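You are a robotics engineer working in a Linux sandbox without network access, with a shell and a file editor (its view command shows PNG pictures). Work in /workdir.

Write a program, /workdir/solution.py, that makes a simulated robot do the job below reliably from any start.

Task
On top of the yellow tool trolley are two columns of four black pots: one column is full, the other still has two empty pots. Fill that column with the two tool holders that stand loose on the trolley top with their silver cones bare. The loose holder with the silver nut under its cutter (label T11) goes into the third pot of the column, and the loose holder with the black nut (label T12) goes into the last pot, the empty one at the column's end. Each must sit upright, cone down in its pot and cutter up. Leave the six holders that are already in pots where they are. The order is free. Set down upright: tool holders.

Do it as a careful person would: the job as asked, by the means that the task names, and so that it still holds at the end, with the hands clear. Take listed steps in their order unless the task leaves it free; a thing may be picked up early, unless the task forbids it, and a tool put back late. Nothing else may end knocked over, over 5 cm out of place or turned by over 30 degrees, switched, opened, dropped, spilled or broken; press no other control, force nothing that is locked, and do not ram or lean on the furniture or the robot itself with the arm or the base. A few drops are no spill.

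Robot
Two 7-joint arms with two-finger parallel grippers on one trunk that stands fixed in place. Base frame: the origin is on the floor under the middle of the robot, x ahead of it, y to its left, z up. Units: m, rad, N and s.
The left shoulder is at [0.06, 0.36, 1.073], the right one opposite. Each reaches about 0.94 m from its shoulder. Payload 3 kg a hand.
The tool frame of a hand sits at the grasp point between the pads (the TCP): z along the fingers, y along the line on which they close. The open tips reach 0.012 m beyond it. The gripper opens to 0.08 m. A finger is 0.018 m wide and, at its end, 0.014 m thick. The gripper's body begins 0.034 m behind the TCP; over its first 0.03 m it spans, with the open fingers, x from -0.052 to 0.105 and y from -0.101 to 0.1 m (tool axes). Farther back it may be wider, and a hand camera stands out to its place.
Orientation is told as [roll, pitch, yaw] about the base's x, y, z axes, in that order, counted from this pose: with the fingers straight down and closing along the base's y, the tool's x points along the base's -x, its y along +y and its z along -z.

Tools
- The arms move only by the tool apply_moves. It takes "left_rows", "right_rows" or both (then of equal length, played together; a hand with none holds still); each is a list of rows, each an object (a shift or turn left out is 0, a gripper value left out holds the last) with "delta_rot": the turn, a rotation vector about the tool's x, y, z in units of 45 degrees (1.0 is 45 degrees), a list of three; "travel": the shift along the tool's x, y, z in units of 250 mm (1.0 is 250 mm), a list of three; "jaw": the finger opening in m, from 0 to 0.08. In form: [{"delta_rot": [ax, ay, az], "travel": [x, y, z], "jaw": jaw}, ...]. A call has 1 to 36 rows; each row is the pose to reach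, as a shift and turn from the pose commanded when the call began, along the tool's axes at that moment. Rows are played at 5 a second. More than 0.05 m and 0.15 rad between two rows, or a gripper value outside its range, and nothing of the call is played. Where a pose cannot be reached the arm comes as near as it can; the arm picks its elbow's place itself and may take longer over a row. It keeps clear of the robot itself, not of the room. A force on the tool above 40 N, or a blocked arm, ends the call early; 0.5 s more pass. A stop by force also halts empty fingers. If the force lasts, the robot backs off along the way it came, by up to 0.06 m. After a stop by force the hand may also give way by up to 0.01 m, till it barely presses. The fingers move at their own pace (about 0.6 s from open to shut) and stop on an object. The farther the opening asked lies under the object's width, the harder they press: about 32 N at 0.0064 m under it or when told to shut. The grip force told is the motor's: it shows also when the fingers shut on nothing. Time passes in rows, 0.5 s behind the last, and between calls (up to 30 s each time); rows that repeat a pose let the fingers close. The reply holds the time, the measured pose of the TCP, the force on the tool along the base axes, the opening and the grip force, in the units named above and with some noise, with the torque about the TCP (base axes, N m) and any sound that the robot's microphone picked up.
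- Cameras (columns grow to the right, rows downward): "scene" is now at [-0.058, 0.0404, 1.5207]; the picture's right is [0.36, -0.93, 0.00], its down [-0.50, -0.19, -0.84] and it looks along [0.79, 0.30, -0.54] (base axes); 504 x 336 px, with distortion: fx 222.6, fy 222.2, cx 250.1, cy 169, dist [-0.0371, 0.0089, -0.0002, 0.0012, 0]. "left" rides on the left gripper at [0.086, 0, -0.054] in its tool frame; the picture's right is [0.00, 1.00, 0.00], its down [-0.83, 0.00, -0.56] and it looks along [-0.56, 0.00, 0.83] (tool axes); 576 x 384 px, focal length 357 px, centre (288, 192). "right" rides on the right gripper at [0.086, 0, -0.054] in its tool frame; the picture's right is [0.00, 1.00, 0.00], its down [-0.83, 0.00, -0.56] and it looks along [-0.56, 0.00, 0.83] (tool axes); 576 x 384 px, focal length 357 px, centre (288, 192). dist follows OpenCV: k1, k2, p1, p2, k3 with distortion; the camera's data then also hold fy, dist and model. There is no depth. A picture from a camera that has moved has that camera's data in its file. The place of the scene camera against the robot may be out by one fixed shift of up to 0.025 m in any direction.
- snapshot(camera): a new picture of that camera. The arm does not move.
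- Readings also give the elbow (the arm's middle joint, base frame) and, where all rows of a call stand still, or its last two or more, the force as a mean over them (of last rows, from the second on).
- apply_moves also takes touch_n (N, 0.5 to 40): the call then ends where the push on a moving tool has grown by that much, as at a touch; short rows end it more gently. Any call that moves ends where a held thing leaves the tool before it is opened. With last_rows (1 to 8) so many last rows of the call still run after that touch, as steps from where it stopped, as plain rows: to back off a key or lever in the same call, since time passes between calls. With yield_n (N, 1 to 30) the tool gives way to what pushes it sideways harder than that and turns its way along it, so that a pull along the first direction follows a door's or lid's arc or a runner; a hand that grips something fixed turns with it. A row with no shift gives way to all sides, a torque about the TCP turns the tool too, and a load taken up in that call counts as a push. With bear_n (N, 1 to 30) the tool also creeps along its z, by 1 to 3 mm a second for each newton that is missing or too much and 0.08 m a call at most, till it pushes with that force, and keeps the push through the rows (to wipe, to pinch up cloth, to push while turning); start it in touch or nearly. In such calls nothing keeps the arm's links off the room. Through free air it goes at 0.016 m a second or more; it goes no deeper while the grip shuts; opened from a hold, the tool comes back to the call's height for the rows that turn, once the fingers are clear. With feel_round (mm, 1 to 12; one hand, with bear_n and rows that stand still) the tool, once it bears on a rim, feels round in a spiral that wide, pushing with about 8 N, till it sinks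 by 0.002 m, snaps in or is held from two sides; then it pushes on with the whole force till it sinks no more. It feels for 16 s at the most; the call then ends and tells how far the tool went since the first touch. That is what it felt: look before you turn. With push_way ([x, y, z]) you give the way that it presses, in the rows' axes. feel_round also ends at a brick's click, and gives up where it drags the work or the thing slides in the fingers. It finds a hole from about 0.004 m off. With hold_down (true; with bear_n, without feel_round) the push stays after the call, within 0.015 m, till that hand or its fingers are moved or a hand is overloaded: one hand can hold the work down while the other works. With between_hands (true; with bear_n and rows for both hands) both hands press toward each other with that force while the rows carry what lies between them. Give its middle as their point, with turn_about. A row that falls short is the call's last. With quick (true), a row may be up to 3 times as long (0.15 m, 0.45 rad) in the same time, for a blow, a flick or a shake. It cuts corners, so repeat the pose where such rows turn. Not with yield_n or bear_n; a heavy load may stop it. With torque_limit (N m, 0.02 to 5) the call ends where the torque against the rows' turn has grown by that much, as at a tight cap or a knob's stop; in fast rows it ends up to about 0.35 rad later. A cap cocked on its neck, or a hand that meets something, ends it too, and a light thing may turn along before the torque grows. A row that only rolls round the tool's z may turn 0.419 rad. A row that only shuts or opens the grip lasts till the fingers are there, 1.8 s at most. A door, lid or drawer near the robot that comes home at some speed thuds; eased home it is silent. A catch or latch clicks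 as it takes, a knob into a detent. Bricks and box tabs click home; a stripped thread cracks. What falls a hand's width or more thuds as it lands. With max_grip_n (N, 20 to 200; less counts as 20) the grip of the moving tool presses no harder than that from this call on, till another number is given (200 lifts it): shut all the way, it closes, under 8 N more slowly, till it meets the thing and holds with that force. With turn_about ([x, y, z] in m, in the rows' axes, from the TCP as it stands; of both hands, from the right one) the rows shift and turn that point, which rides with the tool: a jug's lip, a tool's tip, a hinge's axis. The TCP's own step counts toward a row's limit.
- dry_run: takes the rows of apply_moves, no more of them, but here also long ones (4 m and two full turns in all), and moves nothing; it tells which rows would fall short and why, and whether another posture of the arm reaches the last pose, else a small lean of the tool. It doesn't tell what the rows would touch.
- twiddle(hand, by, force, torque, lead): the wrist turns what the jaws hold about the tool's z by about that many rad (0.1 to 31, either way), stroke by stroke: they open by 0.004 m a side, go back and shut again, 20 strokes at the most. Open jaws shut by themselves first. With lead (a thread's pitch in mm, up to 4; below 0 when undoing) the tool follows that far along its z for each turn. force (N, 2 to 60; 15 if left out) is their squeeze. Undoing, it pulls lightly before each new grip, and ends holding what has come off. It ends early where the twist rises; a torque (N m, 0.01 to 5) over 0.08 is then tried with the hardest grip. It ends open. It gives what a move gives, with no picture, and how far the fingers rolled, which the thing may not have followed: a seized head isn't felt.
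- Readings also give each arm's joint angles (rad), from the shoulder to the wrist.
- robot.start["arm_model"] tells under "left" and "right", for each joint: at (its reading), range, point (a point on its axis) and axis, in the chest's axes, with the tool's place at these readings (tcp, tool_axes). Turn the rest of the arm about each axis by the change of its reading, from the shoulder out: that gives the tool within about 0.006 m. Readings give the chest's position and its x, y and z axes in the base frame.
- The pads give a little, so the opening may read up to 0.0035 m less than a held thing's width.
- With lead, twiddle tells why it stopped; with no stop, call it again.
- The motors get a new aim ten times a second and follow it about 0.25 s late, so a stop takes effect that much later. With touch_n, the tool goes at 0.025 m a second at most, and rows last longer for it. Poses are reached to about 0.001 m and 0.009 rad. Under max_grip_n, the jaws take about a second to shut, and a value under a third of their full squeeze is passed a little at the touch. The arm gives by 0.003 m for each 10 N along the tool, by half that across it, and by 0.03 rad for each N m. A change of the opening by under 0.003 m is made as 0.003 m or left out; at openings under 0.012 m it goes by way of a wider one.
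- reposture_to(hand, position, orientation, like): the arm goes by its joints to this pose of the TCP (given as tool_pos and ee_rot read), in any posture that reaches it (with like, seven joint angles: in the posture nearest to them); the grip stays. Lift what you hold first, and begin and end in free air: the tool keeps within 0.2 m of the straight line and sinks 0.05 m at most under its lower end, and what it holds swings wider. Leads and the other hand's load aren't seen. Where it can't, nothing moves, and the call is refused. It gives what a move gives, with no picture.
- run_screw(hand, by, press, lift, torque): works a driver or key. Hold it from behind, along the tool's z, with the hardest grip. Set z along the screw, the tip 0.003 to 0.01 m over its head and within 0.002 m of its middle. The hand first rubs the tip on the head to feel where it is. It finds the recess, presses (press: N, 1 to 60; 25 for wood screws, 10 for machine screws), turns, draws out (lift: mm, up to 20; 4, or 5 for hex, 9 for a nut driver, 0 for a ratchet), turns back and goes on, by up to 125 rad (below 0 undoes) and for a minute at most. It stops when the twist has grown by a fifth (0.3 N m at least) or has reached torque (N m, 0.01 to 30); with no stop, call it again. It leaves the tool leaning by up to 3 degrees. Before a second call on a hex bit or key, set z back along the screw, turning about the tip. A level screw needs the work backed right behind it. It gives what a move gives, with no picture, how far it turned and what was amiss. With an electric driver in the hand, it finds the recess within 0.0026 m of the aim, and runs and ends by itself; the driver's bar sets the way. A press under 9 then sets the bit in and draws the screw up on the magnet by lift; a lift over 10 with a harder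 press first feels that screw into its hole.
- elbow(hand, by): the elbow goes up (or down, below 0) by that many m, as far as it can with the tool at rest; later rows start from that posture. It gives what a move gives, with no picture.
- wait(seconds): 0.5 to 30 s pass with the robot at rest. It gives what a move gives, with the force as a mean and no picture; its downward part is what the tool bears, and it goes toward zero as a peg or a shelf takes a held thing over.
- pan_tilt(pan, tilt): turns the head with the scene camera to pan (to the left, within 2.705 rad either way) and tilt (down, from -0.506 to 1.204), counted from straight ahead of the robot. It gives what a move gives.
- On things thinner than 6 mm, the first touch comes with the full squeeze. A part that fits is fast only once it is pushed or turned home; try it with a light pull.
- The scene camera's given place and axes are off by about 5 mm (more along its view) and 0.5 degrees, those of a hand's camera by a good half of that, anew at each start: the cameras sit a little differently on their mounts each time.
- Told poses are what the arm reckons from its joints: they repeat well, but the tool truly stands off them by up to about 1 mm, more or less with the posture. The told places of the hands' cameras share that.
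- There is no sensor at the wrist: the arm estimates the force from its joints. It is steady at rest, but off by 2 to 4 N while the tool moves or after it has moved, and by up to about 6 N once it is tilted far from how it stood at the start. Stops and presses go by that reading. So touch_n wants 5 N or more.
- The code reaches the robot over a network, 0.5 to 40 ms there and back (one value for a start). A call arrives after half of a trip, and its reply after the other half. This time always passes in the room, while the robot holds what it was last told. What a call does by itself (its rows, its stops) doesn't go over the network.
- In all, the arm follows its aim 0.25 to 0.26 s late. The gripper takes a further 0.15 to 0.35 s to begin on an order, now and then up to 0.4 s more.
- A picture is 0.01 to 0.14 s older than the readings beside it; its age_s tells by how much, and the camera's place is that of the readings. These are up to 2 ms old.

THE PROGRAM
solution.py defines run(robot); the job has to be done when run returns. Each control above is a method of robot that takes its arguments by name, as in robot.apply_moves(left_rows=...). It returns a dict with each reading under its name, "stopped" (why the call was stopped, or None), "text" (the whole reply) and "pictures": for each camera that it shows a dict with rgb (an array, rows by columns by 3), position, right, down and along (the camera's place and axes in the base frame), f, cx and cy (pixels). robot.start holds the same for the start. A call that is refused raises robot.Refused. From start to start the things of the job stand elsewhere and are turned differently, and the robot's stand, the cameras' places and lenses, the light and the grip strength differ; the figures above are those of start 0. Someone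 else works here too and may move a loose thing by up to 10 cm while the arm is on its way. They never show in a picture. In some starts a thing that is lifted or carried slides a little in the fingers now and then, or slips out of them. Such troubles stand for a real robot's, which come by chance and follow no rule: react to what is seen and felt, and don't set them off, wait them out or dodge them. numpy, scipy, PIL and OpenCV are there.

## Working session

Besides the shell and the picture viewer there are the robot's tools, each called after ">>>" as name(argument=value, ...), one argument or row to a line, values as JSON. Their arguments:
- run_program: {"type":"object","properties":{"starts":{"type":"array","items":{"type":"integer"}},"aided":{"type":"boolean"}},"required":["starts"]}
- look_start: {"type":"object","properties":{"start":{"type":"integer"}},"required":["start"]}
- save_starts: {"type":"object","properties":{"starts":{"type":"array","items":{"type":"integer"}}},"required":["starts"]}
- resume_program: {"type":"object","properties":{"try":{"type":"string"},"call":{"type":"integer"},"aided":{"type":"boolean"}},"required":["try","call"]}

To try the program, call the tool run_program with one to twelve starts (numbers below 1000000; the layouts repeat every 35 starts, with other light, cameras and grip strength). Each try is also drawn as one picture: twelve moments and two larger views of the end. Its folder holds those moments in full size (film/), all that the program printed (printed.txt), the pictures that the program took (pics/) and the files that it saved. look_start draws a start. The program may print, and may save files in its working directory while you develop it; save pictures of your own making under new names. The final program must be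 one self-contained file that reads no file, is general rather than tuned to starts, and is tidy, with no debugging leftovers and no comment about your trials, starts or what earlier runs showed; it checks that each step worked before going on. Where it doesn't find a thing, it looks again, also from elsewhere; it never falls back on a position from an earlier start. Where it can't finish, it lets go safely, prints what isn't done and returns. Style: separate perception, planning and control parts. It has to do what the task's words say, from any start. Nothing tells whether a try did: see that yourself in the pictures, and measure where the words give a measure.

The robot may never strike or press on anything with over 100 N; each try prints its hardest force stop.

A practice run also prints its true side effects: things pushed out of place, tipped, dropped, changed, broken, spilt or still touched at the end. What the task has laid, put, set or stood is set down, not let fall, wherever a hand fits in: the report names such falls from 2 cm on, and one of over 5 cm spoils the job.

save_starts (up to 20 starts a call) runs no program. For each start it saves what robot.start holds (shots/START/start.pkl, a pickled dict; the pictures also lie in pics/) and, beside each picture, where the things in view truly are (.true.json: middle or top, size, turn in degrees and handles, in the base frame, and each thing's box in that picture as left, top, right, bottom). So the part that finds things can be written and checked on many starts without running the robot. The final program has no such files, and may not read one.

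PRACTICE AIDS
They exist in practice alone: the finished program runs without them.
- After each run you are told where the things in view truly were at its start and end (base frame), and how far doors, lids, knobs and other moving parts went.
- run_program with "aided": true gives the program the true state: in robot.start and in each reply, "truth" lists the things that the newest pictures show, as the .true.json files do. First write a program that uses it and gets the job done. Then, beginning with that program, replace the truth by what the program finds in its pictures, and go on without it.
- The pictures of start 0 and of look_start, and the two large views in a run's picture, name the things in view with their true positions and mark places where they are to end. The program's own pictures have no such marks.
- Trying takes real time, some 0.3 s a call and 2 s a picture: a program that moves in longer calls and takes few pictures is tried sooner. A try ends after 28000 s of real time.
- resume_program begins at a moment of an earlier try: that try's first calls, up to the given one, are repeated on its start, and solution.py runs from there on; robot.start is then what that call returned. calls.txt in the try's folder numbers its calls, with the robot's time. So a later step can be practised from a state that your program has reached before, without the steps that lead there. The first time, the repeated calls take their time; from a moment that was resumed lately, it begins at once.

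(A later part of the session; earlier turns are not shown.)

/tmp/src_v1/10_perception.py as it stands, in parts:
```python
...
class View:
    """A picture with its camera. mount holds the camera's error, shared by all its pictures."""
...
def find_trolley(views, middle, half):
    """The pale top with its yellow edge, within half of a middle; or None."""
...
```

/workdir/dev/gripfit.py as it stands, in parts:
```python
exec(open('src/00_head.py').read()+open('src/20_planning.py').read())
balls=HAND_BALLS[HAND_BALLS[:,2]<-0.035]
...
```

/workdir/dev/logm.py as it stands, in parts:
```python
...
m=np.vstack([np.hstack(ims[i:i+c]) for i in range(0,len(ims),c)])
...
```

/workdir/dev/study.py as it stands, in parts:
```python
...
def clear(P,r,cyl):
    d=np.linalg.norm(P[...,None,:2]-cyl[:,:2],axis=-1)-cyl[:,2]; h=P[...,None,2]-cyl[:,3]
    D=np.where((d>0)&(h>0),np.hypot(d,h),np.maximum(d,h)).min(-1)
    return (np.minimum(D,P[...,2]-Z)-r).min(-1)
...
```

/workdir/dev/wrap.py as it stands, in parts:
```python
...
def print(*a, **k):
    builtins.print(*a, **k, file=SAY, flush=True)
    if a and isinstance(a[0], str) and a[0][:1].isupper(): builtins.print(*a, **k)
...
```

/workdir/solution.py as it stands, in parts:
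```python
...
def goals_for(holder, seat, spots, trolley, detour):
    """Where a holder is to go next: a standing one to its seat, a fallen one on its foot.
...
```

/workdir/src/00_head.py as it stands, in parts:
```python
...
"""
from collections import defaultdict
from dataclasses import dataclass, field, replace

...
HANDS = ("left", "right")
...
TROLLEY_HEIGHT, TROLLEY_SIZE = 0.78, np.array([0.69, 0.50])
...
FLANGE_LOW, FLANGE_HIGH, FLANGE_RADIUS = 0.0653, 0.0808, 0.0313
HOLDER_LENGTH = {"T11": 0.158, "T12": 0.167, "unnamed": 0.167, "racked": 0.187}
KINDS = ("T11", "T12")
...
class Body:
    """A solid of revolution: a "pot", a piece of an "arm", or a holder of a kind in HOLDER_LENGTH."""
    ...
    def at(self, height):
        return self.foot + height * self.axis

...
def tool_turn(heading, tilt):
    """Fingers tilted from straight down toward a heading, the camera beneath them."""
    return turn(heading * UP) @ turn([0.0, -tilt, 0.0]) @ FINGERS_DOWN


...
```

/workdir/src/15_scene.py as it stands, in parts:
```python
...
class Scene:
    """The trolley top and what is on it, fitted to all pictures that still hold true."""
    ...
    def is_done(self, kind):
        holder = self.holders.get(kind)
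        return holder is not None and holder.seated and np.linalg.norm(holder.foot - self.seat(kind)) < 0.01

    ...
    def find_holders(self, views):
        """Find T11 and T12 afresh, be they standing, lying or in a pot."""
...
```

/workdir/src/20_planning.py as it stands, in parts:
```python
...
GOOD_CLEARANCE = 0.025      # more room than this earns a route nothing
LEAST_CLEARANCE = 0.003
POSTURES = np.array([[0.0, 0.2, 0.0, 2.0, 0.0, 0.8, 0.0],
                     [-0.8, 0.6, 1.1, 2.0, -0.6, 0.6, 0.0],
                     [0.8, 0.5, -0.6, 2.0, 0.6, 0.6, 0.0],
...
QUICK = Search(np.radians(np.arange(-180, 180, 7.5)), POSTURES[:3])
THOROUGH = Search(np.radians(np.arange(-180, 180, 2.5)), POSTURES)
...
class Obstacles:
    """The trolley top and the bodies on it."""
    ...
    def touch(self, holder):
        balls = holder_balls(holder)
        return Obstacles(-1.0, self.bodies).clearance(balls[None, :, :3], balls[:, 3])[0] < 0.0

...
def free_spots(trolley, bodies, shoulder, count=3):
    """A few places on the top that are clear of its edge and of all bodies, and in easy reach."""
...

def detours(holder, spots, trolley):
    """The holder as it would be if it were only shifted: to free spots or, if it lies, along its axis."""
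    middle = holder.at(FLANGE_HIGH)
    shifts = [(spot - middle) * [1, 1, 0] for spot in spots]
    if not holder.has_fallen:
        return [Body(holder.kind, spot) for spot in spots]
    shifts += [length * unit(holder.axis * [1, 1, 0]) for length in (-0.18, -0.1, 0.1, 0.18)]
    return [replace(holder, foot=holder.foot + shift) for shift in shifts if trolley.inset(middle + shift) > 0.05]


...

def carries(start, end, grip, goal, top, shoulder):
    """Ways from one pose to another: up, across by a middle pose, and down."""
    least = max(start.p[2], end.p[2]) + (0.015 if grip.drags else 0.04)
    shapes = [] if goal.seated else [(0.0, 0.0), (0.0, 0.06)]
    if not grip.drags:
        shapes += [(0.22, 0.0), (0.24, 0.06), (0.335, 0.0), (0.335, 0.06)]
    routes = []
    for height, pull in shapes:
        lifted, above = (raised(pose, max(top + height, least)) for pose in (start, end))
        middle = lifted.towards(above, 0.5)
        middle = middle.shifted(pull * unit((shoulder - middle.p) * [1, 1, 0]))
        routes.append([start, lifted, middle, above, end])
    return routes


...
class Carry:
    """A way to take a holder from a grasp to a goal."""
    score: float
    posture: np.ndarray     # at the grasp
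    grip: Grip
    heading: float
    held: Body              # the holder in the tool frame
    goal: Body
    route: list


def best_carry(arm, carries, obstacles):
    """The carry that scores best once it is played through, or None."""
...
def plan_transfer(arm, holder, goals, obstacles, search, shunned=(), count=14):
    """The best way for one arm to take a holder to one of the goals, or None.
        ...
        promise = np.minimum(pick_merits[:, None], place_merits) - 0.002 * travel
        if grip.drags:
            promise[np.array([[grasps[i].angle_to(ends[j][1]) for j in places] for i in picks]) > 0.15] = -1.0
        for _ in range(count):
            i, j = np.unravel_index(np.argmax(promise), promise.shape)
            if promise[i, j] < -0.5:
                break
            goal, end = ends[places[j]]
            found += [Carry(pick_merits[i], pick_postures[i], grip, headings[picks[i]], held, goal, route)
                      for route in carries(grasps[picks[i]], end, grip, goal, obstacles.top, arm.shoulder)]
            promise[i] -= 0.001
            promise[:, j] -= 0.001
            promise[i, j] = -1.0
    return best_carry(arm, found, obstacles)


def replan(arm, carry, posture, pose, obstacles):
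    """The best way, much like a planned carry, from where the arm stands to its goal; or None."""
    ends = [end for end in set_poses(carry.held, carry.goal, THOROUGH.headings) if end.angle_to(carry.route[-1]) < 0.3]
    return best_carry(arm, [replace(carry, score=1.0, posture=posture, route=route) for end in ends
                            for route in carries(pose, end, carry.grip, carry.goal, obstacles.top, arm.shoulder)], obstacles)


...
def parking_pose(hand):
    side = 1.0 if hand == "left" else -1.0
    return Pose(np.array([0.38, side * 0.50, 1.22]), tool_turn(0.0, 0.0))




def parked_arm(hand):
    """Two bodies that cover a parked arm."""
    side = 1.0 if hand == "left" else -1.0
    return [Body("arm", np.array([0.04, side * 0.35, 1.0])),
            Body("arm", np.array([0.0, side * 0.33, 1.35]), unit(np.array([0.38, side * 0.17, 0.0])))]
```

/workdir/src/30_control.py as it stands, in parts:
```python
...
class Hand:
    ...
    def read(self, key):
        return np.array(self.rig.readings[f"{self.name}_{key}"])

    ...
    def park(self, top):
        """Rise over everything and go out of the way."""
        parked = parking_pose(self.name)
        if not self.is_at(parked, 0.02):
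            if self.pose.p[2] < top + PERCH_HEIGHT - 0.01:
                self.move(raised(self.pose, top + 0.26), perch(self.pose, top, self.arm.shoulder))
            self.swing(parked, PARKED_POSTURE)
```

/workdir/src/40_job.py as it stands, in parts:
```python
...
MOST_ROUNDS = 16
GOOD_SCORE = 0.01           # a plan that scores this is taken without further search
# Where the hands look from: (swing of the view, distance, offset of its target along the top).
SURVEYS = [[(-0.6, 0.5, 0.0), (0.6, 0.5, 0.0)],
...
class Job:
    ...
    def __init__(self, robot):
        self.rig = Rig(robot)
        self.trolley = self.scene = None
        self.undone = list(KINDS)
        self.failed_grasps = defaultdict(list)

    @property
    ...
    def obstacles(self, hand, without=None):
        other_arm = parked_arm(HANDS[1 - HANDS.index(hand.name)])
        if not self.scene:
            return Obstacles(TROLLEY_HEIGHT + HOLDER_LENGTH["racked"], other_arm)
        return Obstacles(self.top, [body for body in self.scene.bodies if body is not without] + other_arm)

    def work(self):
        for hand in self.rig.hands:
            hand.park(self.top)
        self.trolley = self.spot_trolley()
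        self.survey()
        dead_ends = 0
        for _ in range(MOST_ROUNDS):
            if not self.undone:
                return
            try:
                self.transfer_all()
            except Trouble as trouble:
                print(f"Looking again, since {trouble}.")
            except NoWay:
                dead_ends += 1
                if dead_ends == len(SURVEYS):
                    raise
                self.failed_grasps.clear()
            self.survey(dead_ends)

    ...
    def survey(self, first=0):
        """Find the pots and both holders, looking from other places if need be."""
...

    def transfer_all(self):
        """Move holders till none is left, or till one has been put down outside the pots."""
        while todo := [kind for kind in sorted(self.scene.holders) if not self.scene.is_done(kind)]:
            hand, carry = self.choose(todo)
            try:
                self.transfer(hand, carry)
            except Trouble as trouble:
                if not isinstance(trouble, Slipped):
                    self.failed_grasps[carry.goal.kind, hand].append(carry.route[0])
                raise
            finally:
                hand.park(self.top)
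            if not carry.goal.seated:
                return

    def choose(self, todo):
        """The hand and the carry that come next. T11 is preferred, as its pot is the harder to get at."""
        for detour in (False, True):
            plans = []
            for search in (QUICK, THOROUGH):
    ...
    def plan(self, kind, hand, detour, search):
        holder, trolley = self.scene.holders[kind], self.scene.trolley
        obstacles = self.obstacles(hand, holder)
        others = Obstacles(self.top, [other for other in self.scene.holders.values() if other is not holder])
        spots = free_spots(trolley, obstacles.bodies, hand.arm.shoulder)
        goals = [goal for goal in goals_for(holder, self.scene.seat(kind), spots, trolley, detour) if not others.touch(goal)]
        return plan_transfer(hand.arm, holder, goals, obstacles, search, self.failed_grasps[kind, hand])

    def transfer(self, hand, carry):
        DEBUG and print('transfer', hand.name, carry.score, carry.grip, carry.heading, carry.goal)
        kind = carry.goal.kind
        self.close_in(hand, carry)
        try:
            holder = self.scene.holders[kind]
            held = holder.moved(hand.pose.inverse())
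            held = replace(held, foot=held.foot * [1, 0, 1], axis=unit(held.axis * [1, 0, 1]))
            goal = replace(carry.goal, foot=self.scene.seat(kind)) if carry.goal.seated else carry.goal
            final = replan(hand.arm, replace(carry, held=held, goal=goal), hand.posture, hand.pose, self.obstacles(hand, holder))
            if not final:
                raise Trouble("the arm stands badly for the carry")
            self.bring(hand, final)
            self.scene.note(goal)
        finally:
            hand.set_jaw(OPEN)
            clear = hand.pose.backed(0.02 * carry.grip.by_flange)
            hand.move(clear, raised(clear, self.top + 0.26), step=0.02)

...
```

```bash
cd /workdir && cat dev/build.sh dev/wrap.py dev/drop.py dev/brief.py dev/order.py dev/cover.py dev/pt2.py; ls runs | tail -30
```

```text
#!/bin/bash
# dev/build.sh            -> final file (DEBUG lines dropped);  dev/build.sh dev [extra.py] -> with logging
cd /workdir
if [ "$1" = dev ]; then cat src/*.py dev/wrap.py $2 > solution.py
else cat src/*.py | grep -v "^ *DEBUG and " > solution.py; fi
python3 -m py_compile solution.py && rm -rf __pycache__ && wc -l solution.py


# ---- development wrapper ----
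import builtins, pickle, time, traceback
DEBUG = True
np.set_printoptions(linewidth=220, suppress=True, precision=4, legacy='1.25')
SAY = open('say.txt', 'w')
def print(*a, **k):
    builtins.print(*a, **k, file=SAY, flush=True)
    if a and isinstance(a[0], str) and a[0][:1].isupper(): builtins.print(*a, **k)
class Spy:
    def __init__(self, robot):
        self.robot, self.start, self.Refused, self.log, self.last, self.n = robot, robot.start, robot.Refused, [], robot.start, 0
    def __getattr__(self, name):
        def call(**k):
            self.n += 1
            try: r = getattr(self.robot, name)(**k)
            except self.robot.Refused as e:
                print('#%d' % self.n, name, 'refused', e); raise
            if name == 'snapshot':
                cam = k['camera']; fr = traceback.extract_stack(limit=7)
                tag = [f.name for f in fr if f.name not in ('call', 'picture', 'look', 'ask')][-1]
                self.log.append(dict(tag='%s #%d' % (tag, self.n), cam=cam, pic=r['pictures'][cam], truth=r.get('truth'), readings={a: b for a, b in self.last.items() if a not in ('pictures', 'arm_model')}))
                print('#%d' % self.n, 'snap', cam, tag, [(t['centre'], t['size'][2], t['tilt']) for t in r.get('truth') or [] if 'centre' in t and t['size'][2] in (0.158, 0.167)])
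            elif name == 'dry_run': print('#%d' % self.n, 'dry', r['text'])
            elif 'time_s' in r:
                self.last = r; h = k.get('hand') or ('left' if 'left_rows' in k else 'right'); g = lambda n: r[h + '_' + n]
                print('#%d' % self.n, r['time_s'], name, h, {a: b for a, b in k.items() if a in ('touch_n', 'yield_n', 'max_grip_n')} or '', g('tool_pos'), g('ee_rot'), 'F', g('ft_force'), 'M', g('moment'), 'w', g('gripper_width'), g('grip_force'), 'q', g('joint angles'), r['stopped'] or '', r.get('sound') or '')
            return r
        return call
plain_run = run
def run(robot):
    spy = Spy(robot)
    try:
        if 'prelude' in globals(): prelude(spy)
        plain_run(spy)
    except Exception:
        print('Crash', traceback.format_exc()); raise
    finally:
        pickle.dump(spy.log, open('log.pkl', 'wb'))

# development only: let go of a holder once, to practise the recovery
import random
DROPPED = set()
plain_bring = Job.bring
def bring(self, hand, carry):
    kind = carry.goal.kind
    if kind in DROPPED or kind not in DROP_KINDS: return plain_bring(self, hand, carry)
    DROPPED.add(kind)
    rng = np.random.default_rng(int(abs(carry.route[0].p[0]) * 1e6))
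    hand.set_jaw(0.0)
    start, lifted, middle, above, end = carry.route
    if rng.random() < 0.7:
        pose = start.shifted(rng.uniform(0.03, 0.06) * UP)
        pose = Pose(pose.p, turn(np.radians(rng.uniform(12, 16)) * level_axes(rng.uniform(0, 6.28))[0]) @ pose.R)
        hand.move(start.shifted(0.03 * UP), pose, step=0.02)
        print('drop at lift')
    else:
        hand.move(lifted, lifted.towards(above, rng.uniform(0.3, 0.85)), step=0.02)
        print('drop on the way')
    hand.rig.act('apply_moves', **{hand.name + '_rows': [dict(hand.rows([hand.pose.shifted(0.02 * max(k - 1, 0) * UP)])[hand.name + '_rows'][0], jaw=0.08) for k in range(7)]})
    raise Slipped('the holder was dropped for practice')
Job.bring = bring
DROP_KINDS = KINDS
import sys,re
for d in sys.argv[1:]:
    print('==',d)
    last=None
    for l in open(d+'/say.txt'):
        l=l.rstrip()
        m=re.match(r'#(\d+) snap (\w+) (\w+) (.*)',l)
        if m:
            loose=[(tuple(c),t) for c,s,t in eval(m[4]) if t>3 or c[2]<0.86 or c[2]>0.89]
            if loose and (loose!=last or m[3]!='take_views'): print('  #'+m[1],m[2][0],m[3],loose); last=loose
        elif l.startswith('survey'): print(re.sub(r"array|Body|kind='T1.', |foot=|axis=|seated=|[()]",'',l.split('}')[0]))
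        elif l.startswith('transfer'): print(re.sub(r'(\.\d{3})\d+',r'\1',re.sub(r"array|Body|Grip|foot=|axis=|seated=|[()]",'',l)))
        elif l.startswith(('Look','Stop','confirm','drop','gap','Done','Not','Crash')) or 'stopped' in l and 'as much' not in l or 'refused' in l or 'fall short' in l: print(re.sub(r' q \[.*?\]','',l)[:250])
import sys; sys.path.insert(0,'dev')
from cover import *
for s in map(int,sys.argv[1:]):
    arms,pots,loose,fixed,B,tr=world(s); line=f'{s:2d}'
    seat=[replace(B(k,p,.005),seated=True) for k,p in zip(KINDS,pots)]; lo=[B(k,p) for k,p in zip(KINDS,loose)]
    for k,other,lab in [(0,lo[1],'T11 first'),(1,seat[0],'T12 2nd'),(1,lo[0],'T12 first'),(0,seat[1],'T11 2nd')]:
        for search in (QUICK,THOROUGH):
            ps=[(plan_transfer(arms[h],lo[k],[seat[k]],Obstacles(Z,fixed+[other]+parked_arm(HANDS[1-HANDS.index(h)])),search),h) for h in HANDS]
            t,h=max(ps,key=lambda p:score_of(p[0]))
            if score_of(t)>0.008: break
        line+=f' | {lab} '+('NONE' if not t else f'{h[0]} {t.score*1e3:3.0f} t{t.grip.tilt} z{t.route[1].p[2]-Z:.2f}'+' T'[search is THOROUGH])
    print(line,flush=True)
import sys,pickle,time,glob; sys.path.insert(0,'dev')
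from study import layout,Z
DEBUG=False
exec(''.join(open(f).read() for f in sorted(glob.glob('src/[012]*.py'))))
def world(s):
    st=pickle.load(open(f'shots/{s}/start.pkl','rb')); arms={h:ArmModel(st,h) for h in HANDS}
    pots,loose,full,u,v=layout(s)
    B=lambda k,p,dz=0:Body(k,np.array([*p,Z+dz]))
    fixed=[B('pot',p) for p in pots+full]+[B('racked',p,.005) for p in full]
    return arms,pots,loose,fixed,B,Trolley(np.array([*pots[0],Z]),np.arctan2(u[1],u[0]))
def fallen(s,k,rng,tr,others,loose):
    while True:
        psi=rng.uniform(-np.pi,np.pi); a,l=level_axes(psi)
        f=np.array([*loose[k],Z])+a*rng.uniform(0.02,0.09)+l*rng.normal(0,0.05)
        h=lying_holder(psi,np.radians([90,99.7][k])).moved(Pose(f,np.eye(3))); h=replace(h,foot=h.foot+f-h.at(.073)*[1,1,0]-[0,0,Z],kind=KINDS[k])
        b=holder_balls(h)
        if tr.inset(h.at(.073))>0.02 and Obstacles(-1,others).clearance(b[None,:,:3],b[:,3])[0]>-0.003: return h
if __name__=='__main__':
  for s in map(int,sys.argv[1:]):
    arms,pots,loose,fixed,B,tr=world(s); rng=np.random.default_rng(s)
    for k,kind in enumerate(KINDS):
        others=fixed+([B('T12',loose[1])] if k==0 else [B('T11',pots[0],.005)])
        h=fallen(s,k,rng,tr,others,loose); t0=time.process_time()
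        line=f'{s:2d} {kind} flange {h.at(.073)[:2].round(2)} psi {np.degrees(np.arctan2(h.axis[1],h.axis[0])):4.0f} gap {1000*Obstacles(-1,others).clearance(h.at(.073)[None,None],.031)[0]:3.0f}'
        for name in HANDS:
            arm=arms[name]; ob=Obstacles(Z,others+parked_arm([x for x in HANDS if x!=name][0]))
            spots=free_spots(tr,others,arm.shoulder)
            t=plan_transfer(arm,h,[Body(kind,p) for p in spots],ob,ROLLED)
            line+=f' | {name[0]} d{np.linalg.norm((h.at(.073)-arm.shoulder)[:2]):.2f} '+('-' if t is None else f'STAND {t.score*1e3:.0f} t{np.degrees(t.grip.tilt):.0f}{"f"*t.grip.flipped}')
            if t is None:
                t=plan_transfer(arm,h,[laid_at(h,p,tr.heading+np.pi/2*i) for p in spots[:2] for i in range(4)],ob,ROLLED)
                line+=' -' if t is None else f' LAY {t.score*1e3:.0f} t{np.degrees(t.grip.tilt):.0f}{"f"*t.grip.flipped}'
        print(line,f'({time.process_time()-t0:.0f}s)',flush=True)
import sys,pickle,time,glob; sys.path.insert(0,'dev')
from study import layout,Z
DEBUG=True
exec(''.join(open(f'src/{n}.py').read() for n in ['00_head','10_perception','15_scene']))
np.set_printoptions(linewidth=200,suppress=True,legacy='1.25')
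def mk(e,mounts): return View(e['pic'],mounts[e['cam']],None if e['cam']=='scene' else e['readings'][e['cam']+'_gripper_width'])
for s in map(int,sys.argv[1:]):
    log=pickle.load(open(f'runs/006_start{s}/log.pkl','rb')); pots,loose,full,u,v=layout(s)
    mounts={c:np.zeros(6) for c in ('scene','left','right')}
    tr=find_trolley([mk(log[0],mounts)],np.array([0.8,0,TROLLEY_HEIGHT]),0.9)
    vs=[mk(e,mounts) for e in log if e['tag']=='survey']
    sc=Scene(vs,tr); sc.find_holders(vs)
    L=[e for e in log if e['tag'].startswith('lost ')]
    for k in range(0,len(L),2):
        print('--- lost',s,k); sc.find_holders([mk(e,mounts) for e in L[k:k+2]])
        print({k:(h.at(HOLDER_LENGTH[k]/2).round(4),h.axis.round(3),h.seated) for k,h in sc.holders.items()})
        print([(t['centre'],t['tilt'],t['yaw']) for t in L[k]['truth'] if 'centre' in t and t['foot_top_z'][0]<0.782])
exec(open('dev/viz.py').read())
h=sc.holders['T12']; cv2.imwrite('dev/m.png',np.hstack([overlay(w,4,h.at(.08)) for w in sc.views[-2:]]))
print(support(sc.views[-2:],h))
004_start0
005_start0
006_start0
006_start1
006_start13
006_start16
006_start2
006_start4
006_start6
006_start8
007_start3
007_start4
008_start0
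008_start1
008_start10
008_start11
008_start12
008_start13
008_start2
008_start5
008_start6
008_start7
008_start8
008_start9
009_start1
009_start8
010_start10
010_start2
010_start5
010_start7
```

```bash
cd /workdir && python3 - <<'EOF'
p='src/20_planning.py'; s=open(p).read()
s=s.replace('''tool_turn(0.0, 0.0))




def parked_arm''','''tool_turn(0.0, 0.0))


def parked_arm''')
s=s.replace('''LEAST_CLEARANCE = 0.003
''','''LEAST_CLEARANCE = 0.003
GOOD_SCORE = 0.008          # a plan that scores this is taken without further search
''')
s=s.replace('''def parked_arm(hand):
    """Two bodies that cover a parked arm."""
    side = 1.0 if hand == "left" else -1.0
''','''def other_arm(hand):
    """Two bodies that cover the other arm when it is parked."""
    side = -1.0 if hand == "left" else 1.0
''')
s=s.rstrip()+'''


class Planner:
    """Decides which arm moves which holder next, and how."""

    def __init__(self, scene, arms):
        self.scene, self.arms = scene, arms
        self.failures = []

    def obstacles(self, arm, without=None):
        return Obstacles(self.scene.top, [body for body in self.scene.bodies if body.kind != without] + other_arm(arm.hand))

    def shun(self, carry):
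        """Keep clear of a grasp that didn't work."""
        self.failures.append(carry)

    def next_carry(self, kinds):
        """The next carry, or None. T11 goes first where it can: its pot is hard to get at once T12 is in."""
        for kind in sorted(kinds):
            holder = self.scene.holders[kind]
            carry = self.best(holder, self.goals) or self.best(holder, self.detours)
            if carry:
                return carry
        return None

    def best(self, holder, goals_for, searches=(QUICK, THOROUGH)):
        goals = {arm: goals_for(holder, arm) for arm in self.arms}
        carries = []
        for search in searches:
            for arm in self.arms:
                shunned = [carry.route[0] for carry in self.failures
                           if carry.arm is arm and np.linalg.norm(carry.route[0].p - holder.at(carry.grip.height)) < 0.02]
                carries.append(plan_transfer(arm, holder, goals[arm], self.obstacles(arm, holder.kind), search, shunned))
            if max(map(score_of, carries)) > GOOD_SCORE:
                break
        return max(carries, key=score_of)

    def spots(self, holder, arm):
        return free_spots(self.scene.trolley, self.obstacles(arm, holder.kind).bodies, arm.shoulder)

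    def goals(self, holder, arm):
        """A standing holder goes into its pot, if that is free; a fallen one is stood on a free spot."""
        if holder.has_fallen:
            return [Body(holder.kind, spot) for spot in self.spots(holder, arm)]
        seat = self.scene.seat(holder.kind)
        taken = any(np.linalg.norm((other.at(FLANGE_LOW) - seat)[:2]) < 2 * FLANGE_RADIUS
                    for other in self.scene.holders.values() if other.kind != holder.kind)
        return [] if taken else [Body(holder.kind, seat, seated=True)]

    def detours(self, holder, arm):
        """Free places to which a holder may be shifted, and from which it can go on to its goal."""
        obstacles = self.obstacles(arm, holder.kind)
        return [goal for goal in shifted(holder, self.spots(holder, arm), self.scene.trolley)
                if not obstacles.touch(goal) and self.best(goal, self.goals, [QUICK])]
'''
s=s.replace('def detours(holder, spots, trolley):\n    """The holder as it would be if it were only shifted: to free spots or, if it lies, along its axis."""\n    middle = holder.at(FLANGE_HIGH)\n    shifts = [(spot - middle) * [1, 1, 0] for spot in spots]\n    if not holder.has_fallen:\n        return [Body(holder.kind, spot) for spot in spots]\n',
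 'def shifted(holder, spots, trolley):\n    """The holder as it would be if it were only shifted: to free spots or, if it lies, along its axis."""\n    if not holder.has_fallen:\n        return [Body(holder.kind, spot) for spot in spots]\n    middle = holder.at(FLANGE_HIGH)\n    shifts = [(spot - middle) * [1, 1, 0] for spot in spots]\n')
s=s.replace('''    score: float
    posture: np.ndarray     # at the grasp
''','''    score: float
    arm: ArmModel
    posture: np.ndarray     # at the grasp
''')
s=s.replace('Carry(pick_merits[i], pick_postures[i]','Carry(pick_merits[i], arm, pick_postures[i]')
s=s.replace('def replan(arm, carry, posture, pose, obstacles):','def replan(carry, posture, pose, obstacles):')
s=s.replace('''    return best_carry(arm, [replace(carry, score=1.0, posture=posture, route=route) for end in ends
                            for route in carries(pose, end, carry.grip, carry.goal, obstacles.top, arm.shoulder)], obstacles)''',
'''    routes = [route for end in ends for route in routes_between(pose, end, carry.grip, carry.goal, obstacles.top, carry.arm.shoulder)]
    return best_carry(carry.arm, [replace(carry, score=1.0, posture=posture, route=route) for route in routes], obstacles)''')
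s=s.replace('def carries(start, end,','def routes_between(start, end,').replace('for route in carries(grasps','for route in routes_between(grasps')
open(p,'w').write(s)

p='src/40_job.py'; s=open(p).read()
s=s.replace('GOOD_SCORE = 0.01           # a plan that scores this is taken without further search\n','')
s=s.replace('''        self.trolley = self.scene = None
        self.undone = list(KINDS)
        self.failed_grasps = defaultdict(list)
''','''        self.trolley = self.scene = self.planner = None
        self.undone = list(KINDS)
''')
s=s.replace('''        other_arm = parked_arm(HANDS[1 - HANDS.index(hand.name)])
        if not self.scene:
            return Obstacles(TROLLEY_HEIGHT + HOLDER_LENGTH["racked"], other_arm)
        return Obstacles(self.top, [body for body in self.scene.bodies if body is not without] + other_arm)
''','''        if not self.planner:
            return Obstacles(TROLLEY_HEIGHT + HOLDER_LENGTH["racked"], other_arm(hand.name))
        return self.planner.obstacles(hand.arm, without)
''')
s=s.replace('''        self.survey()
        dead_ends = 0''','''        self.survey()
        self.planner = Planner(self.scene, [hand.arm for hand in self.rig.hands])
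        dead_ends = 0''')
s=s.replace('self.failed_grasps.clear()','self.planner.failures.clear()')
a=s.index('    def transfer_all'); b=s.index('    def transfer(self')
s=s[:a]+'''    def transfer_all(self):
        """Move holders till none is left, or till one has been put down outside the pots."""
        while todo := [kind for kind in self.scene.holders if not self.scene.is_done(kind)]:
            carry = self.planner.next_carry(todo)
            if not carry:
                raise NoWay
            hand = self.rig.hands[HANDS.index(carry.arm.hand)]
            try:
                self.transfer(hand, carry)
            except Trouble as trouble:
                if not isinstance(trouble, Slipped):
                    self.planner.shun(carry)
                raise
            finally:
                hand.park(self.top)
            if not carry.goal.seated:
                return

'''+s[b:]
s=s.replace('replan(hand.arm, replace(carry, held=held, goal=goal), hand.posture, hand.pose, self.obstacles(hand, holder))','replan(replace(carry, held=held, goal=goal), hand.posture, hand.pose, self.obstacles(hand, kind))')
s=s.replace('obstacles = self.obstacles(hand, holder)','obstacles = self.obstacles(hand, holder.kind)')
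open(p,'w').write(s)
p='src/00_head.py'; s=open(p).read()
s=s.replace('from collections import defaultdict\n','')
open(p,'w').write(s)
EOF
grep -n "parked_arm\|defaultdict\|goals_for" src/*.py; cat dev/study.py | head -40
```

```text
src/20_planning.py:438:    def best(self, holder, goals_for, searches=(QUICK, THOROUGH)):
src/20_planning.py:439:        goals = {arm: goals_for(holder, arm) for arm in self.arms}
import sys; sys.path.insert(0,'dev')
from base import *; from kin import *
import json,time
def layout(s):
    th={}
    for c in ['scene','left','right']:
        for t in json.load(open(f'shots/{s}/pics/000_{c}.true.json'))['things']:
            th[(t['name'],tuple(t.get('centre',t.get('top'))))]=t
    pots=[np.array(t['top'][:2]) for t in th.values() if 'top' in t]
    yaw=np.radians([t['yaw'] for t in th.values() if 'top' in t][0]); u=np.array([np.cos(yaw),np.sin(yaw)]); v=np.array([u[1],-u[0]])
    pots.sort(key=lambda p:p@u)
    loose=sorted([t for t in th.values() if 'centre' in t and t['foot_top_z'][0]<0.782],key=lambda t:t['size'][2])
    full=[pots[0]-0.11*u,pots[0]-0.22*u]+[pots[1]-0.11*k*u+0.14*v for k in range(4)]
    return pots,[np.array(t['centre'][:2]) for t in loose],full,u,v
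Z=0.779
B=[]
for y in np.linspace(-.091,.091,11):
    for x in(-.011,.011):
        for z in(-.044,-.066,-.088): B.append((x,y,z,.011))
for sg in(-1,1):
    B+=[(0,sg*.047,.002,.011),(0,sg*.052,-.012,.012),(0,sg*.056,-.028,.013)]
B+=[(-.041,0,-.055,.017),(-.041,0,-.073,.017),(.093,0,-.067,.021),(.07,0,-.078,.008),(.05,0,-.086,.008)]
B=np.array(B)
def clear(P,r,cyl):
    d=np.linalg.norm(P[...,None,:2]-cyl[:,:2],axis=-1)-cyl[:,2]; h=P[...,None,2]-cyl[:,3]
    D=np.where((d>0)&(h>0),np.hypot(d,h),np.maximum(d,h)).min(-1)
    return (np.minimum(D,P[...,2]-Z)-r).min(-1)
def cyls(holders,empty):
    c=[(p[0],p[1],r,Z+h) for p in holders for r,h in((.034,.087),(.024,.135),(.008,.19))]+[(p[0],p[1],.034,Z+.07) for p in empty]
    return np.array(c)
yaws=np.radians(np.arange(-180,180,10))
def best(arm,hand,xy,z,cyl,tilt,flip):
    R=np.array([tool_R(y,np.radians(tilt),flip) for y in yaws]); P=np.tile([*xy,z],(len(R),1))
    c=np.minimum(*[clear((P-b*R[:,:,2])[:,None]+B[:,:3]@R.transpose(0,2,1),B[:,3],cyl) for b in (0,0.04)])
    ok=c>0.003
    out=np.full(len(R),-1.0)
    if not ok.any(): return out
    seeds=np.array([[0,0.2,0,2,0,.8,0],[-.8,.6,1.1,2,-.6,.6,0],[.8,.5,-.6,2,.6,.6,0]])
    if flip: seeds=np.vstack([seeds+[0,0,0,0,0,0,-2.8],seeds+[0,0,0,0,0,0,1.8]])
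    idx=np.where(ok)[0]; I=np.repeat(idx,len(seeds)); q=np.tile(seeds,(len(idx),1))
```

```bash
cd /workdir && cat > dev/replay.py <<'EOF'
# dev/replay.py RUN [first survey numbers...] : offline find_holders on each logged survey
import sys,pickle,time,glob,re
DEBUG='-v' in sys.argv
args=[a for a in sys.argv[1:] if a!='-v']
exec(''.join(open(f'src/{n}.py').read() for n in ['00_head','10_perception','15_scene']))
np.set_printoptions(linewidth=200,suppress=True,legacy='1.25')
def mk(e,mounts): return View(e['pic'],mounts[e['cam']],None if e['cam']=='scene' else e['readings'][e['cam']+'_gripper_width'])
def num(e): return int(e['tag'].split('#')[1])
def surveys(log):
    out=[]; last=None
    for e in log:
        if e['tag'].startswith('take_views'):
            if last is None or (last=='right' and e['cam']=='left'): out.append([])
            out[-1].append(e); last=e['cam']
        else: last=None
    return out
def truth(es):
    t={}
    for e in es:
        for x in e['truth'] or []:
            if 'centre' in x and x['size'][2] in (0.158,0.167): t[tuple(np.round(x['centre'],2))]=(x['size'][2],x['centre'],x['tilt'])
    return list(t.values())
def load(run):
    log=pickle.load(open(f'runs/{run}/log.pkl','rb')); mounts={c:np.zeros(6) for c in ('scene','left','right')}
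    tr=find_trolley([mk(log[0],mounts)],np.array([0.8,0,TROLLEY_HEIGHT]),0.9)
    S=surveys(log); vs=[mk(e,mounts) for e in S[0]]
    sc=Scene(vs,tr); sc.find_holders(vs)
    return log,S,sc,mounts
if __name__=='__main__':
    log,S,sc,mounts=load(args[0]); want=list(map(int,args[1:]))
    for es in S[1:]:
        if want and num(es[0]) not in want: continue
        t0=time.process_time(); sc.find_holders([mk(e,mounts) for e in es]); T=truth(es)
        line=f'#{num(es[0])} n{len(es)} {time.process_time()-t0:.0f}s'
        for k in KINDS:
            h=sc.holders.get(k)
            if h is None: line+=f' | {k} MISSING'; continue
            c=h.at(HOLDER_LENGTH[k]/2); m=min([t for t in T if t[0]==HOLDER_LENGTH[k]] or [(0,[9,9,9],0)],key=lambda t:np.linalg.norm(c-t[1]))
            line+=f' | {k} {c.round(3)} err {1000*np.linalg.norm(c-m[1]):.1f} tilt {np.degrees(np.arccos(min(h.axis[2],1))):.0f}/{m[2]} {"seated"*h.seated}'
        print(line, '' if len(sc.holders)==2 else [t for t in T if t[2]>2 or abs(t[1][2]-.865)>.02 or t[1][2]<.863],flush=True)
EOF
export OMP_NUM_THREADS=1; (python3 dev/replay.py 010_start5 > /tmp/a.txt; python3 dev/replay.py 010_start7 >> /tmp/a.txt) & (python3 dev/replay.py 010_start10 > /tmp/b.txt;  python3 dev/replay.py 010_start2 >> /tmp/b.txt); wait; cat /tmp/a.txt /tmp/b.txt
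```

```text
#33 n4 2s | T11 [0.816 0.204 0.857] err 0.5 tilt 0/0  | T12 [ 0.726 -0.04   0.862] err 1.1 tilt 0/0  
#77 n4 2s | T11 [0.752 0.238 0.862] err 0.6 tilt 0/0 seated | T12 [0.68  0.039 0.809] err 1.1 tilt 98/99  
#95 n4 2s | T11 [0.752 0.238 0.862] err 0.6 tilt 0/0 seated | T12 [0.68  0.039 0.809] err 1.2 tilt 98/99  
#113 n4 2s | T11 [0.752 0.238 0.862] err 0.7 tilt 0/0 seated | T12 [0.68  0.039 0.809] err 1.1 tilt 98/99  
#131 n4 2s | T11 [0.752 0.238 0.862] err 0.6 tilt 0/0 seated | T12 [0.68  0.039 0.809] err 1.1 tilt 98/99  
#149 n4 2s | T11 [0.752 0.238 0.862] err 0.5 tilt 0/0 seated | T12 [0.68  0.039 0.809] err 1.2 tilt 98/99  
#169 n4 2s | T11 [0.752 0.238 0.862] err 0.6 tilt 0/0 seated | T12 [0.68  0.039 0.809] err 1.2 tilt 98/99  
#189 n4 2s | T11 [0.752 0.238 0.862] err 0.7 tilt 0/0 seated | T12 [0.68  0.039 0.809] err 1.0 tilt 98/99  
#207 n4 2s | T11 [0.752 0.238 0.862] err 0.7 tilt 0/0 seated | T12 [0.68  0.039 0.809] err 1.2 tilt 98/99  
#227 n4 2s | T11 [0.752 0.238 0.862] err 0.7 tilt 0/0 seated | T12 [0.68  0.039 0.809] err 1.1 tilt 98/99  
#257 n4 5s | T11 [0.752 0.238 0.862] err 0.7 tilt 0/0 seated | T12 MISSING [(0.167, [0.557, -0.051, 0.811], 90)]
#267 n4 5s | T11 [0.752 0.238 0.863] err 0.4 tilt 0/0 seated | T12 MISSING [(0.167, [0.557, -0.051, 0.811], 90)]
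#277 n4 5s | T11 [0.752 0.238 0.862] err 0.7 tilt 0/0 seated | T12 MISSING [(0.167, [0.557, -0.051, 0.811], 90)]
#288 n4 5s | T11 [0.752 0.238 0.862] err 0.9 tilt 0/0 seated | T12 MISSING [(0.167, [0.557, -0.051, 0.811], 90)]
#298 n4 5s | T11 [0.752 0.238 0.862] err 1.0 tilt 0/0 seated | T12 MISSING [(0.167, [0.557, -0.051, 0.811], 90)]
#308 n4 5s | T11 [0.752 0.238 0.862] err 0.6 tilt 0/0 seated | T12 [0.75  0.246 0.806] err 181.4 tilt 91/0  
#319 n4 5s | T11 [0.752 0.238 0.862] err 0.6 tilt 0/0 seated | T12 MISSING [(0.167, [0.557, -0.051, 0.811], 90)]
#329 n4 5s | T11 [0.752 0.238 0.863] err 0.5 tilt 0/0 seated | T12 [ 0.558 -0.039  0.811] err 11.7 tilt 90/90  
#346 n4 5s | T11 [0.752 0.238 0.862] err 0.6 tilt 0/0 seated | T12 MISSING [(0.167, [0.557, -0.051, 0.811], 90)]
#356 n4 5s | T11 [0.752 0.238 0.862] err 0.7 tilt 0/0 seated | T12 [ 0.557 -0.039  0.812] err 12.2 tilt 89/90  
#373 n4 5s | T11 [0.752 0.238 0.862] err 0.7 tilt 0/0 seated | T12 MISSING [(0.167, [0.557, -0.051, 0.811], 90)]
#383 n4 5s | T11 [0.752 0.238 0.863] err 0.6 tilt 0/0 seated | T12 MISSING [(0.167, [0.557, -0.051, 0.811], 90)]
#394 n4 5s | T11 [0.752 0.238 0.863] err 0.6 tilt 0/0 seated | T12 MISSING [(0.167, [0.557, -0.051, 0.811], 90)]
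#404 n4 5s | T11 [0.752 0.238 0.862] err 0.8 tilt 0/0 seated | T12 MISSING [(0.167, [0.557, -0.051, 0.811], 90)]
#414 n4 5s | T11 [0.752 0.238 0.862] err 0.9 tilt 0/0 seated | T12 MISSING [(0.167, [0.557, -0.051, 0.811], 90)]
#34 n4 2s | T11 [ 0.826 -0.385  0.813] err 2.0 tilt 91/90  | T12 [ 0.447 -0.344  0.865] err 2.5 tilt 0/0  
#60 n4 3s | T11 [ 0.826 -0.385  0.813] err 2.4 tilt 91/90  | T12 [ 0.435 -0.421  0.814] err 3.1 tilt 90/90  
#78 n4 3s | T11 [ 0.826 -0.385  0.813] err 2.2 tilt 91/90  | T12 [ 0.435 -0.421  0.814] err 2.9 tilt 90/90  
#107 n4 2s | T11 [ 0.826 -0.385  0.813] err 2.2 tilt 91/90  | T12 [ 0.508 -0.422  0.865] err 2.3 tilt 0/0  
#145 n4 2s | T11 [ 0.826 -0.385  0.813] err 2.2 tilt 91/90  | T12 [ 0.59  -0.269  0.87 ] err 2.6 tilt 0/0 seated 
#174 n4 2s | T11 [ 0.85  -0.444  0.813] err 2.0 tilt 91/90  | T12 [ 0.59  -0.269  0.87 ] err 2.6 tilt 0/0 seated 
#194 n4 2s | T11 [ 0.85  -0.444  0.813] err 2.0 tilt 91/90  | T12 [ 0.59  -0.269  0.87 ] err 2.5 tilt 0/0 seated 
#223 n4 4s | T11 [ 0.837 -0.433  0.812] err 2.5 tilt 90/90  | T12 [ 0.59  -0.269  0.87 ] err 2.6 tilt 0/0 seated 
#241 n4 4s | T11 [ 0.837 -0.433  0.813] err 2.6 tilt 90/90  | T12 [ 0.59  -0.269  0.87 ] err 2.6 tilt 0/0 seated 
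#259 n4 5s | T11 MISSING | T12 [ 0.59  -0.269  0.87 ] err 2.6 tilt 0/0 seated [(0.158, [0.835, -0.434, 0.811], 90)]
#277 n4 4s | T11 [ 0.837 -0.433  0.813] err 2.5 tilt 90/90  | T12 [ 0.59  -0.269  0.87 ] err 2.6 tilt 0/0 seated 
#297 n4 4s | T11 [ 0.837 -0.433  0.813] err 2.5 tilt 90/90  | T12 [ 0.59  -0.269  0.87 ] err 2.6 tilt 0/0 seated 
#325 n4 4s | T11 [ 0.832 -0.434  0.812] err 2.0 tilt 90/90  | T12 [ 0.591 -0.269  0.87 ] err 2.6 tilt 0/0 seated 
#354 n4 4s | T11 [ 0.842 -0.433  0.813] err 2.5 tilt 90/90  | T12 [ 0.59  -0.269  0.87 ] err 2.6 tilt 0/0 seated 
#383 n4 6s | T11 [ 0.831 -0.433  0.813] err 2.6 tilt 90/90  | T12 [ 0.59  -0.269  0.87 ] err 2.6 tilt 0/0 seated 
#412 n4 2s | T11 [ 0.842 -0.433  0.813] err 2.0 tilt 91/90  | T12 [ 0.59  -0.269  0.87 ] err 2.6 tilt 0/0 seated 
#33 n4 2s | T11 [0.891 0.228 0.81 ] err 1.2 tilt 91/90  | T12 [0.609 0.107 0.862] err 0.8 tilt 0/0  
#58 n4 5s | T11 [0.891 0.228 0.81 ] err 1.2 tilt 91/90  | T12 MISSING [(0.158, [0.892, 0.228, 0.811], 90), (0.167, [0.595, 0.175, 0.933], 0)]
#68 n3 5s | T11 [0.892 0.229 0.81 ] err 1.3 tilt 91/90  | T12 MISSING [(0.158, [0.892, 0.228, 0.811], 90), (0.167, [0.595, 0.175, 0.933], 0)]
#76 n4 6s | T11 [0.892 0.228 0.81 ] err 0.8 tilt 91/90  | T12 MISSING [(0.158, [0.892, 0.228, 0.811], 90), (0.167, [0.595, 0.175, 0.933], 0)]
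#87 n4 6s | T11 [0.891 0.228 0.81 ] err 0.9 tilt 91/90  | T12 MISSING [(0.158, [0.892, 0.228, 0.811], 90), (0.167, [0.595, 0.175, 0.933], 0)]
#97 n3 5s | T11 [0.891 0.228 0.81 ] err 1.1 tilt 91/90  | T12 MISSING [(0.158, [0.892, 0.228, 0.811], 90), (0.167, [0.595, 0.175, 0.933], 0)]
#105 n4 6s | T11 [0.891 0.228 0.811] err 0.8 tilt 91/90  | T12 MISSING [(0.158, [0.892, 0.228, 0.811], 90), (0.167, [0.595, 0.175, 0.933], 0)]
#122 n4 6s | T11 [0.891 0.228 0.81 ] err 1.2 tilt 92/90  | T12 MISSING [(0.158, [0.892, 0.228, 0.811], 90), (0.167, [0.595, 0.175, 0.933], 0)]
#132 n3 5s | T11 [0.892 0.228 0.811] err 0.7 tilt 91/90  | T12 MISSING [(0.158, [0.892, 0.228, 0.811], 90), (0.167, [0.595, 0.175, 0.933], 0)]
#140 n4 6s | T11 [0.892 0.228 0.811] err 0.5 tilt 91/90  | T12 MISSING [(0.158, [0.892, 0.228, 0.811], 90), (0.167, [0.595, 0.175, 0.933], 0)]
#151 n4 6s | T11 [0.891 0.228 0.811] err 0.7 tilt 91/90  | T12 MISSING [(0.158, [0.892, 0.228, 0.811], 90), (0.167, [0.595, 0.175, 0.933], 0)]
#161 n3 5s | T11 [0.892 0.228 0.811] err 0.6 tilt 91/90  | T12 MISSING [(0.158, [0.892, 0.228, 0.811], 90), (0.167, [0.595, 0.175, 0.933], 0)]
#169 n4 6s | T11 [0.891 0.228 0.811] err 0.6 tilt 91/90  | T12 MISSING [(0.158, [0.892, 0.228, 0.811], 90), (0.167, [0.595, 0.175, 0.933], 0)]
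#200 n4 3s | T11 [0.892 0.228 0.81 ] err 0.8 tilt 91/90  | T12 [0.62  0.051 0.811] err 0.4 tilt 90/90  
#220 n4 3s | T11 [0.892 0.228 0.81 ] err 1.1 tilt 92/90  | T12 [0.619 0.051 0.811] err 0.6 tilt 90/90  
#248 n4 2s | T11 [0.892 0.228 0.809] err 1.2 tilt 92/90  | T12 [0.64  0.063 0.862] err 0.8 tilt 0/0  
#287 n4 2s | T11 [0.892 0.228 0.81 ] err 1.1 tilt 92/90  | T12 [0.59  0.209 0.867] err 2.0 tilt 0/0 seated 
#306 n4 2s | T11 [0.892 0.228 0.81 ] err 1.0 tilt 91/90  | T12 [0.59  0.209 0.868] err 1.9 tilt 0/0 seated 
#326 n4 2s | T11 [0.892 0.228 0.81 ] err 0.9 tilt 91/90  | T12 [0.59  0.209 0.867] err 1.9 tilt 0/0 seated 
#336 n3 2s | T11 [0.892 0.228 0.809] err 0.9 tilt 91/90  | T12 [0.59  0.209 0.867] err 1.9 tilt 0/0 seated 
#354 n3 2s | T11 [0.892 0.228 0.809] err 1.0 tilt 91/90  | T12 [0.59  0.209 0.867] err 2.1 tilt 0/0 seated 
#381 n3 2s | T11 [0.751 0.164 0.81 ] err 1.2 tilt 91/90  | T12 [0.59  0.209 0.867] err 2.2 tilt 0/0 seated 
#408 n3 1s | T11 [0.745 0.156 0.858] err 0.4 tilt 0/0  | T12 [0.59  0.209 0.867] err 2.1 tilt 0/0 seated 
#435 n3 1s | T11 [0.668 0.287 0.863] err 1.2 tilt 0/0 seated | T12 [0.59  0.209 0.867] err 2.0 tilt 0/0 seated 
#33 n4 5s | T11 [0.806 0.188 0.808] err 3.1 tilt 90/90  | T12 [0.63  0.089 0.86 ] err 3.3 tilt 0/0  
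#60 n4 2s | T11 [0.806 0.188 0.808] err 3.3 tilt 90/90  | T12 [0.628 0.087 0.86 ] err 3.5 tilt 0/0  
#98 n4 2s | T11 [0.806 0.188 0.808] err 3.2 tilt 90/90  | T12 [0.584 0.202 0.865] err 3.3 tilt 0/0 seated 
#126 n4 1s | T11 [0.615 0.024 0.855] err 2.7 tilt 0/0  | T12 [0.584 0.201 0.865] err 3.2 tilt 0/0 seated 
#151 n4 2s | T11 [0.676 0.111 0.808] err 2.7 tilt 90/90  | T12 [0.584 0.201 0.865] err 3.2 tilt 0/0 seated 
#178 n4 5s | T11 [0.65  0.152 0.808] err 3.1 tilt 90/90  | T12 [0.584 0.201 0.865] err 3.3 tilt 0/0 seated 
#188 n3 2s | T11 [0.65  0.152 0.808] err 3.2 tilt 91/90  | T12 [0.584 0.201 0.865] err 3.1 tilt 0/0 seated 
#196 n4 2s | T11 [0.65  0.152 0.81 ] err 1.0 tilt 90/90  | T12 [0.584 0.201 0.868] err 0.8 tilt 0/0 seated 
```

```bash
cd /workdir && cat dev/logm.py dev/viz.py; export OMP_NUM_THREADS=1; python3 - <<'EOF'
import sys; sys.argv=['x']; exec(open('dev/replay.py').read().split("if __name__")[0])
log=pickle.load(open('runs/010_start5/log.pkl','rb')); S=surveys(log)
rows=[]
for es in S:
    if num(es[0]) in (257,267,277): rows.append(np.hstack([cv2.resize(np.asarray(e['pic']['rgb'])[::-1,::-1,::-1].copy(),None,fx=.75,fy=.75,interpolation=cv2.INTER_AREA) for e in es]))
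cv2.imwrite('dev/m.png',np.vstack(rows))
EOF
```

```text
import sys,pickle,cv2,numpy as np
log=pickle.load(open(sys.argv[1]+'/log.pkl','rb')); pats=sys.argv[4:]
ims=[]
for e in log:
    if pats and not any(e['tag'].startswith(p) for p in pats): continue
    im=e['pic']['rgb'][:,:,::-1].copy(); im=cv2.copyMakeBorder(im,0,384-im.shape[0],0,576-im.shape[1],0)
    cv2.putText(im,e['tag']+' '+e['cam'],(5,18),0,0.6,(255,0,255),2); ims.append(im)
c=int(sys.argv[2])
while len(ims)%c: ims.append(np.zeros_like(ims[0]))
m=np.vstack([np.hstack(ims[i:i+c]) for i in range(0,len(ims),c)])
cv2.imwrite('dev/m.png',cv2.resize(m,None,fx=float(sys.argv[3]),fy=float(sys.argv[3]),interpolation=cv2.INTER_AREA))
def overlay(w,scale=2,crop=None):
    im=cv2.resize(w.rgb[:,:,::-1].astype(np.uint8),None,fx=scale,fy=scale,interpolation=cv2.INTER_CUBIC)
    for body,e in w.edges.items():
        pts,miss,d=edge_misses(w,body,e)
        for p,m,dd,q in zip(e.pixels,miss,d,w.project(pts)[0]):
            cv2.circle(im,tuple(int(round(x)) for x in (p+.5)*scale-.5),1,(0,255,0) if abs(m)<2*dd else (0,0,255),-1)
            if abs(m)>=2*dd: cv2.circle(im,tuple(int(round(x)) for x in (q+.5)*scale-.5),1,(255,0,255),-1)
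    if crop is not None:
        c=(w.project(crop)[0]*scale).astype(int); im=cv2.getRectSubPix(im,(700,600),(float(c[0]),float(c[1])))
    return im
```

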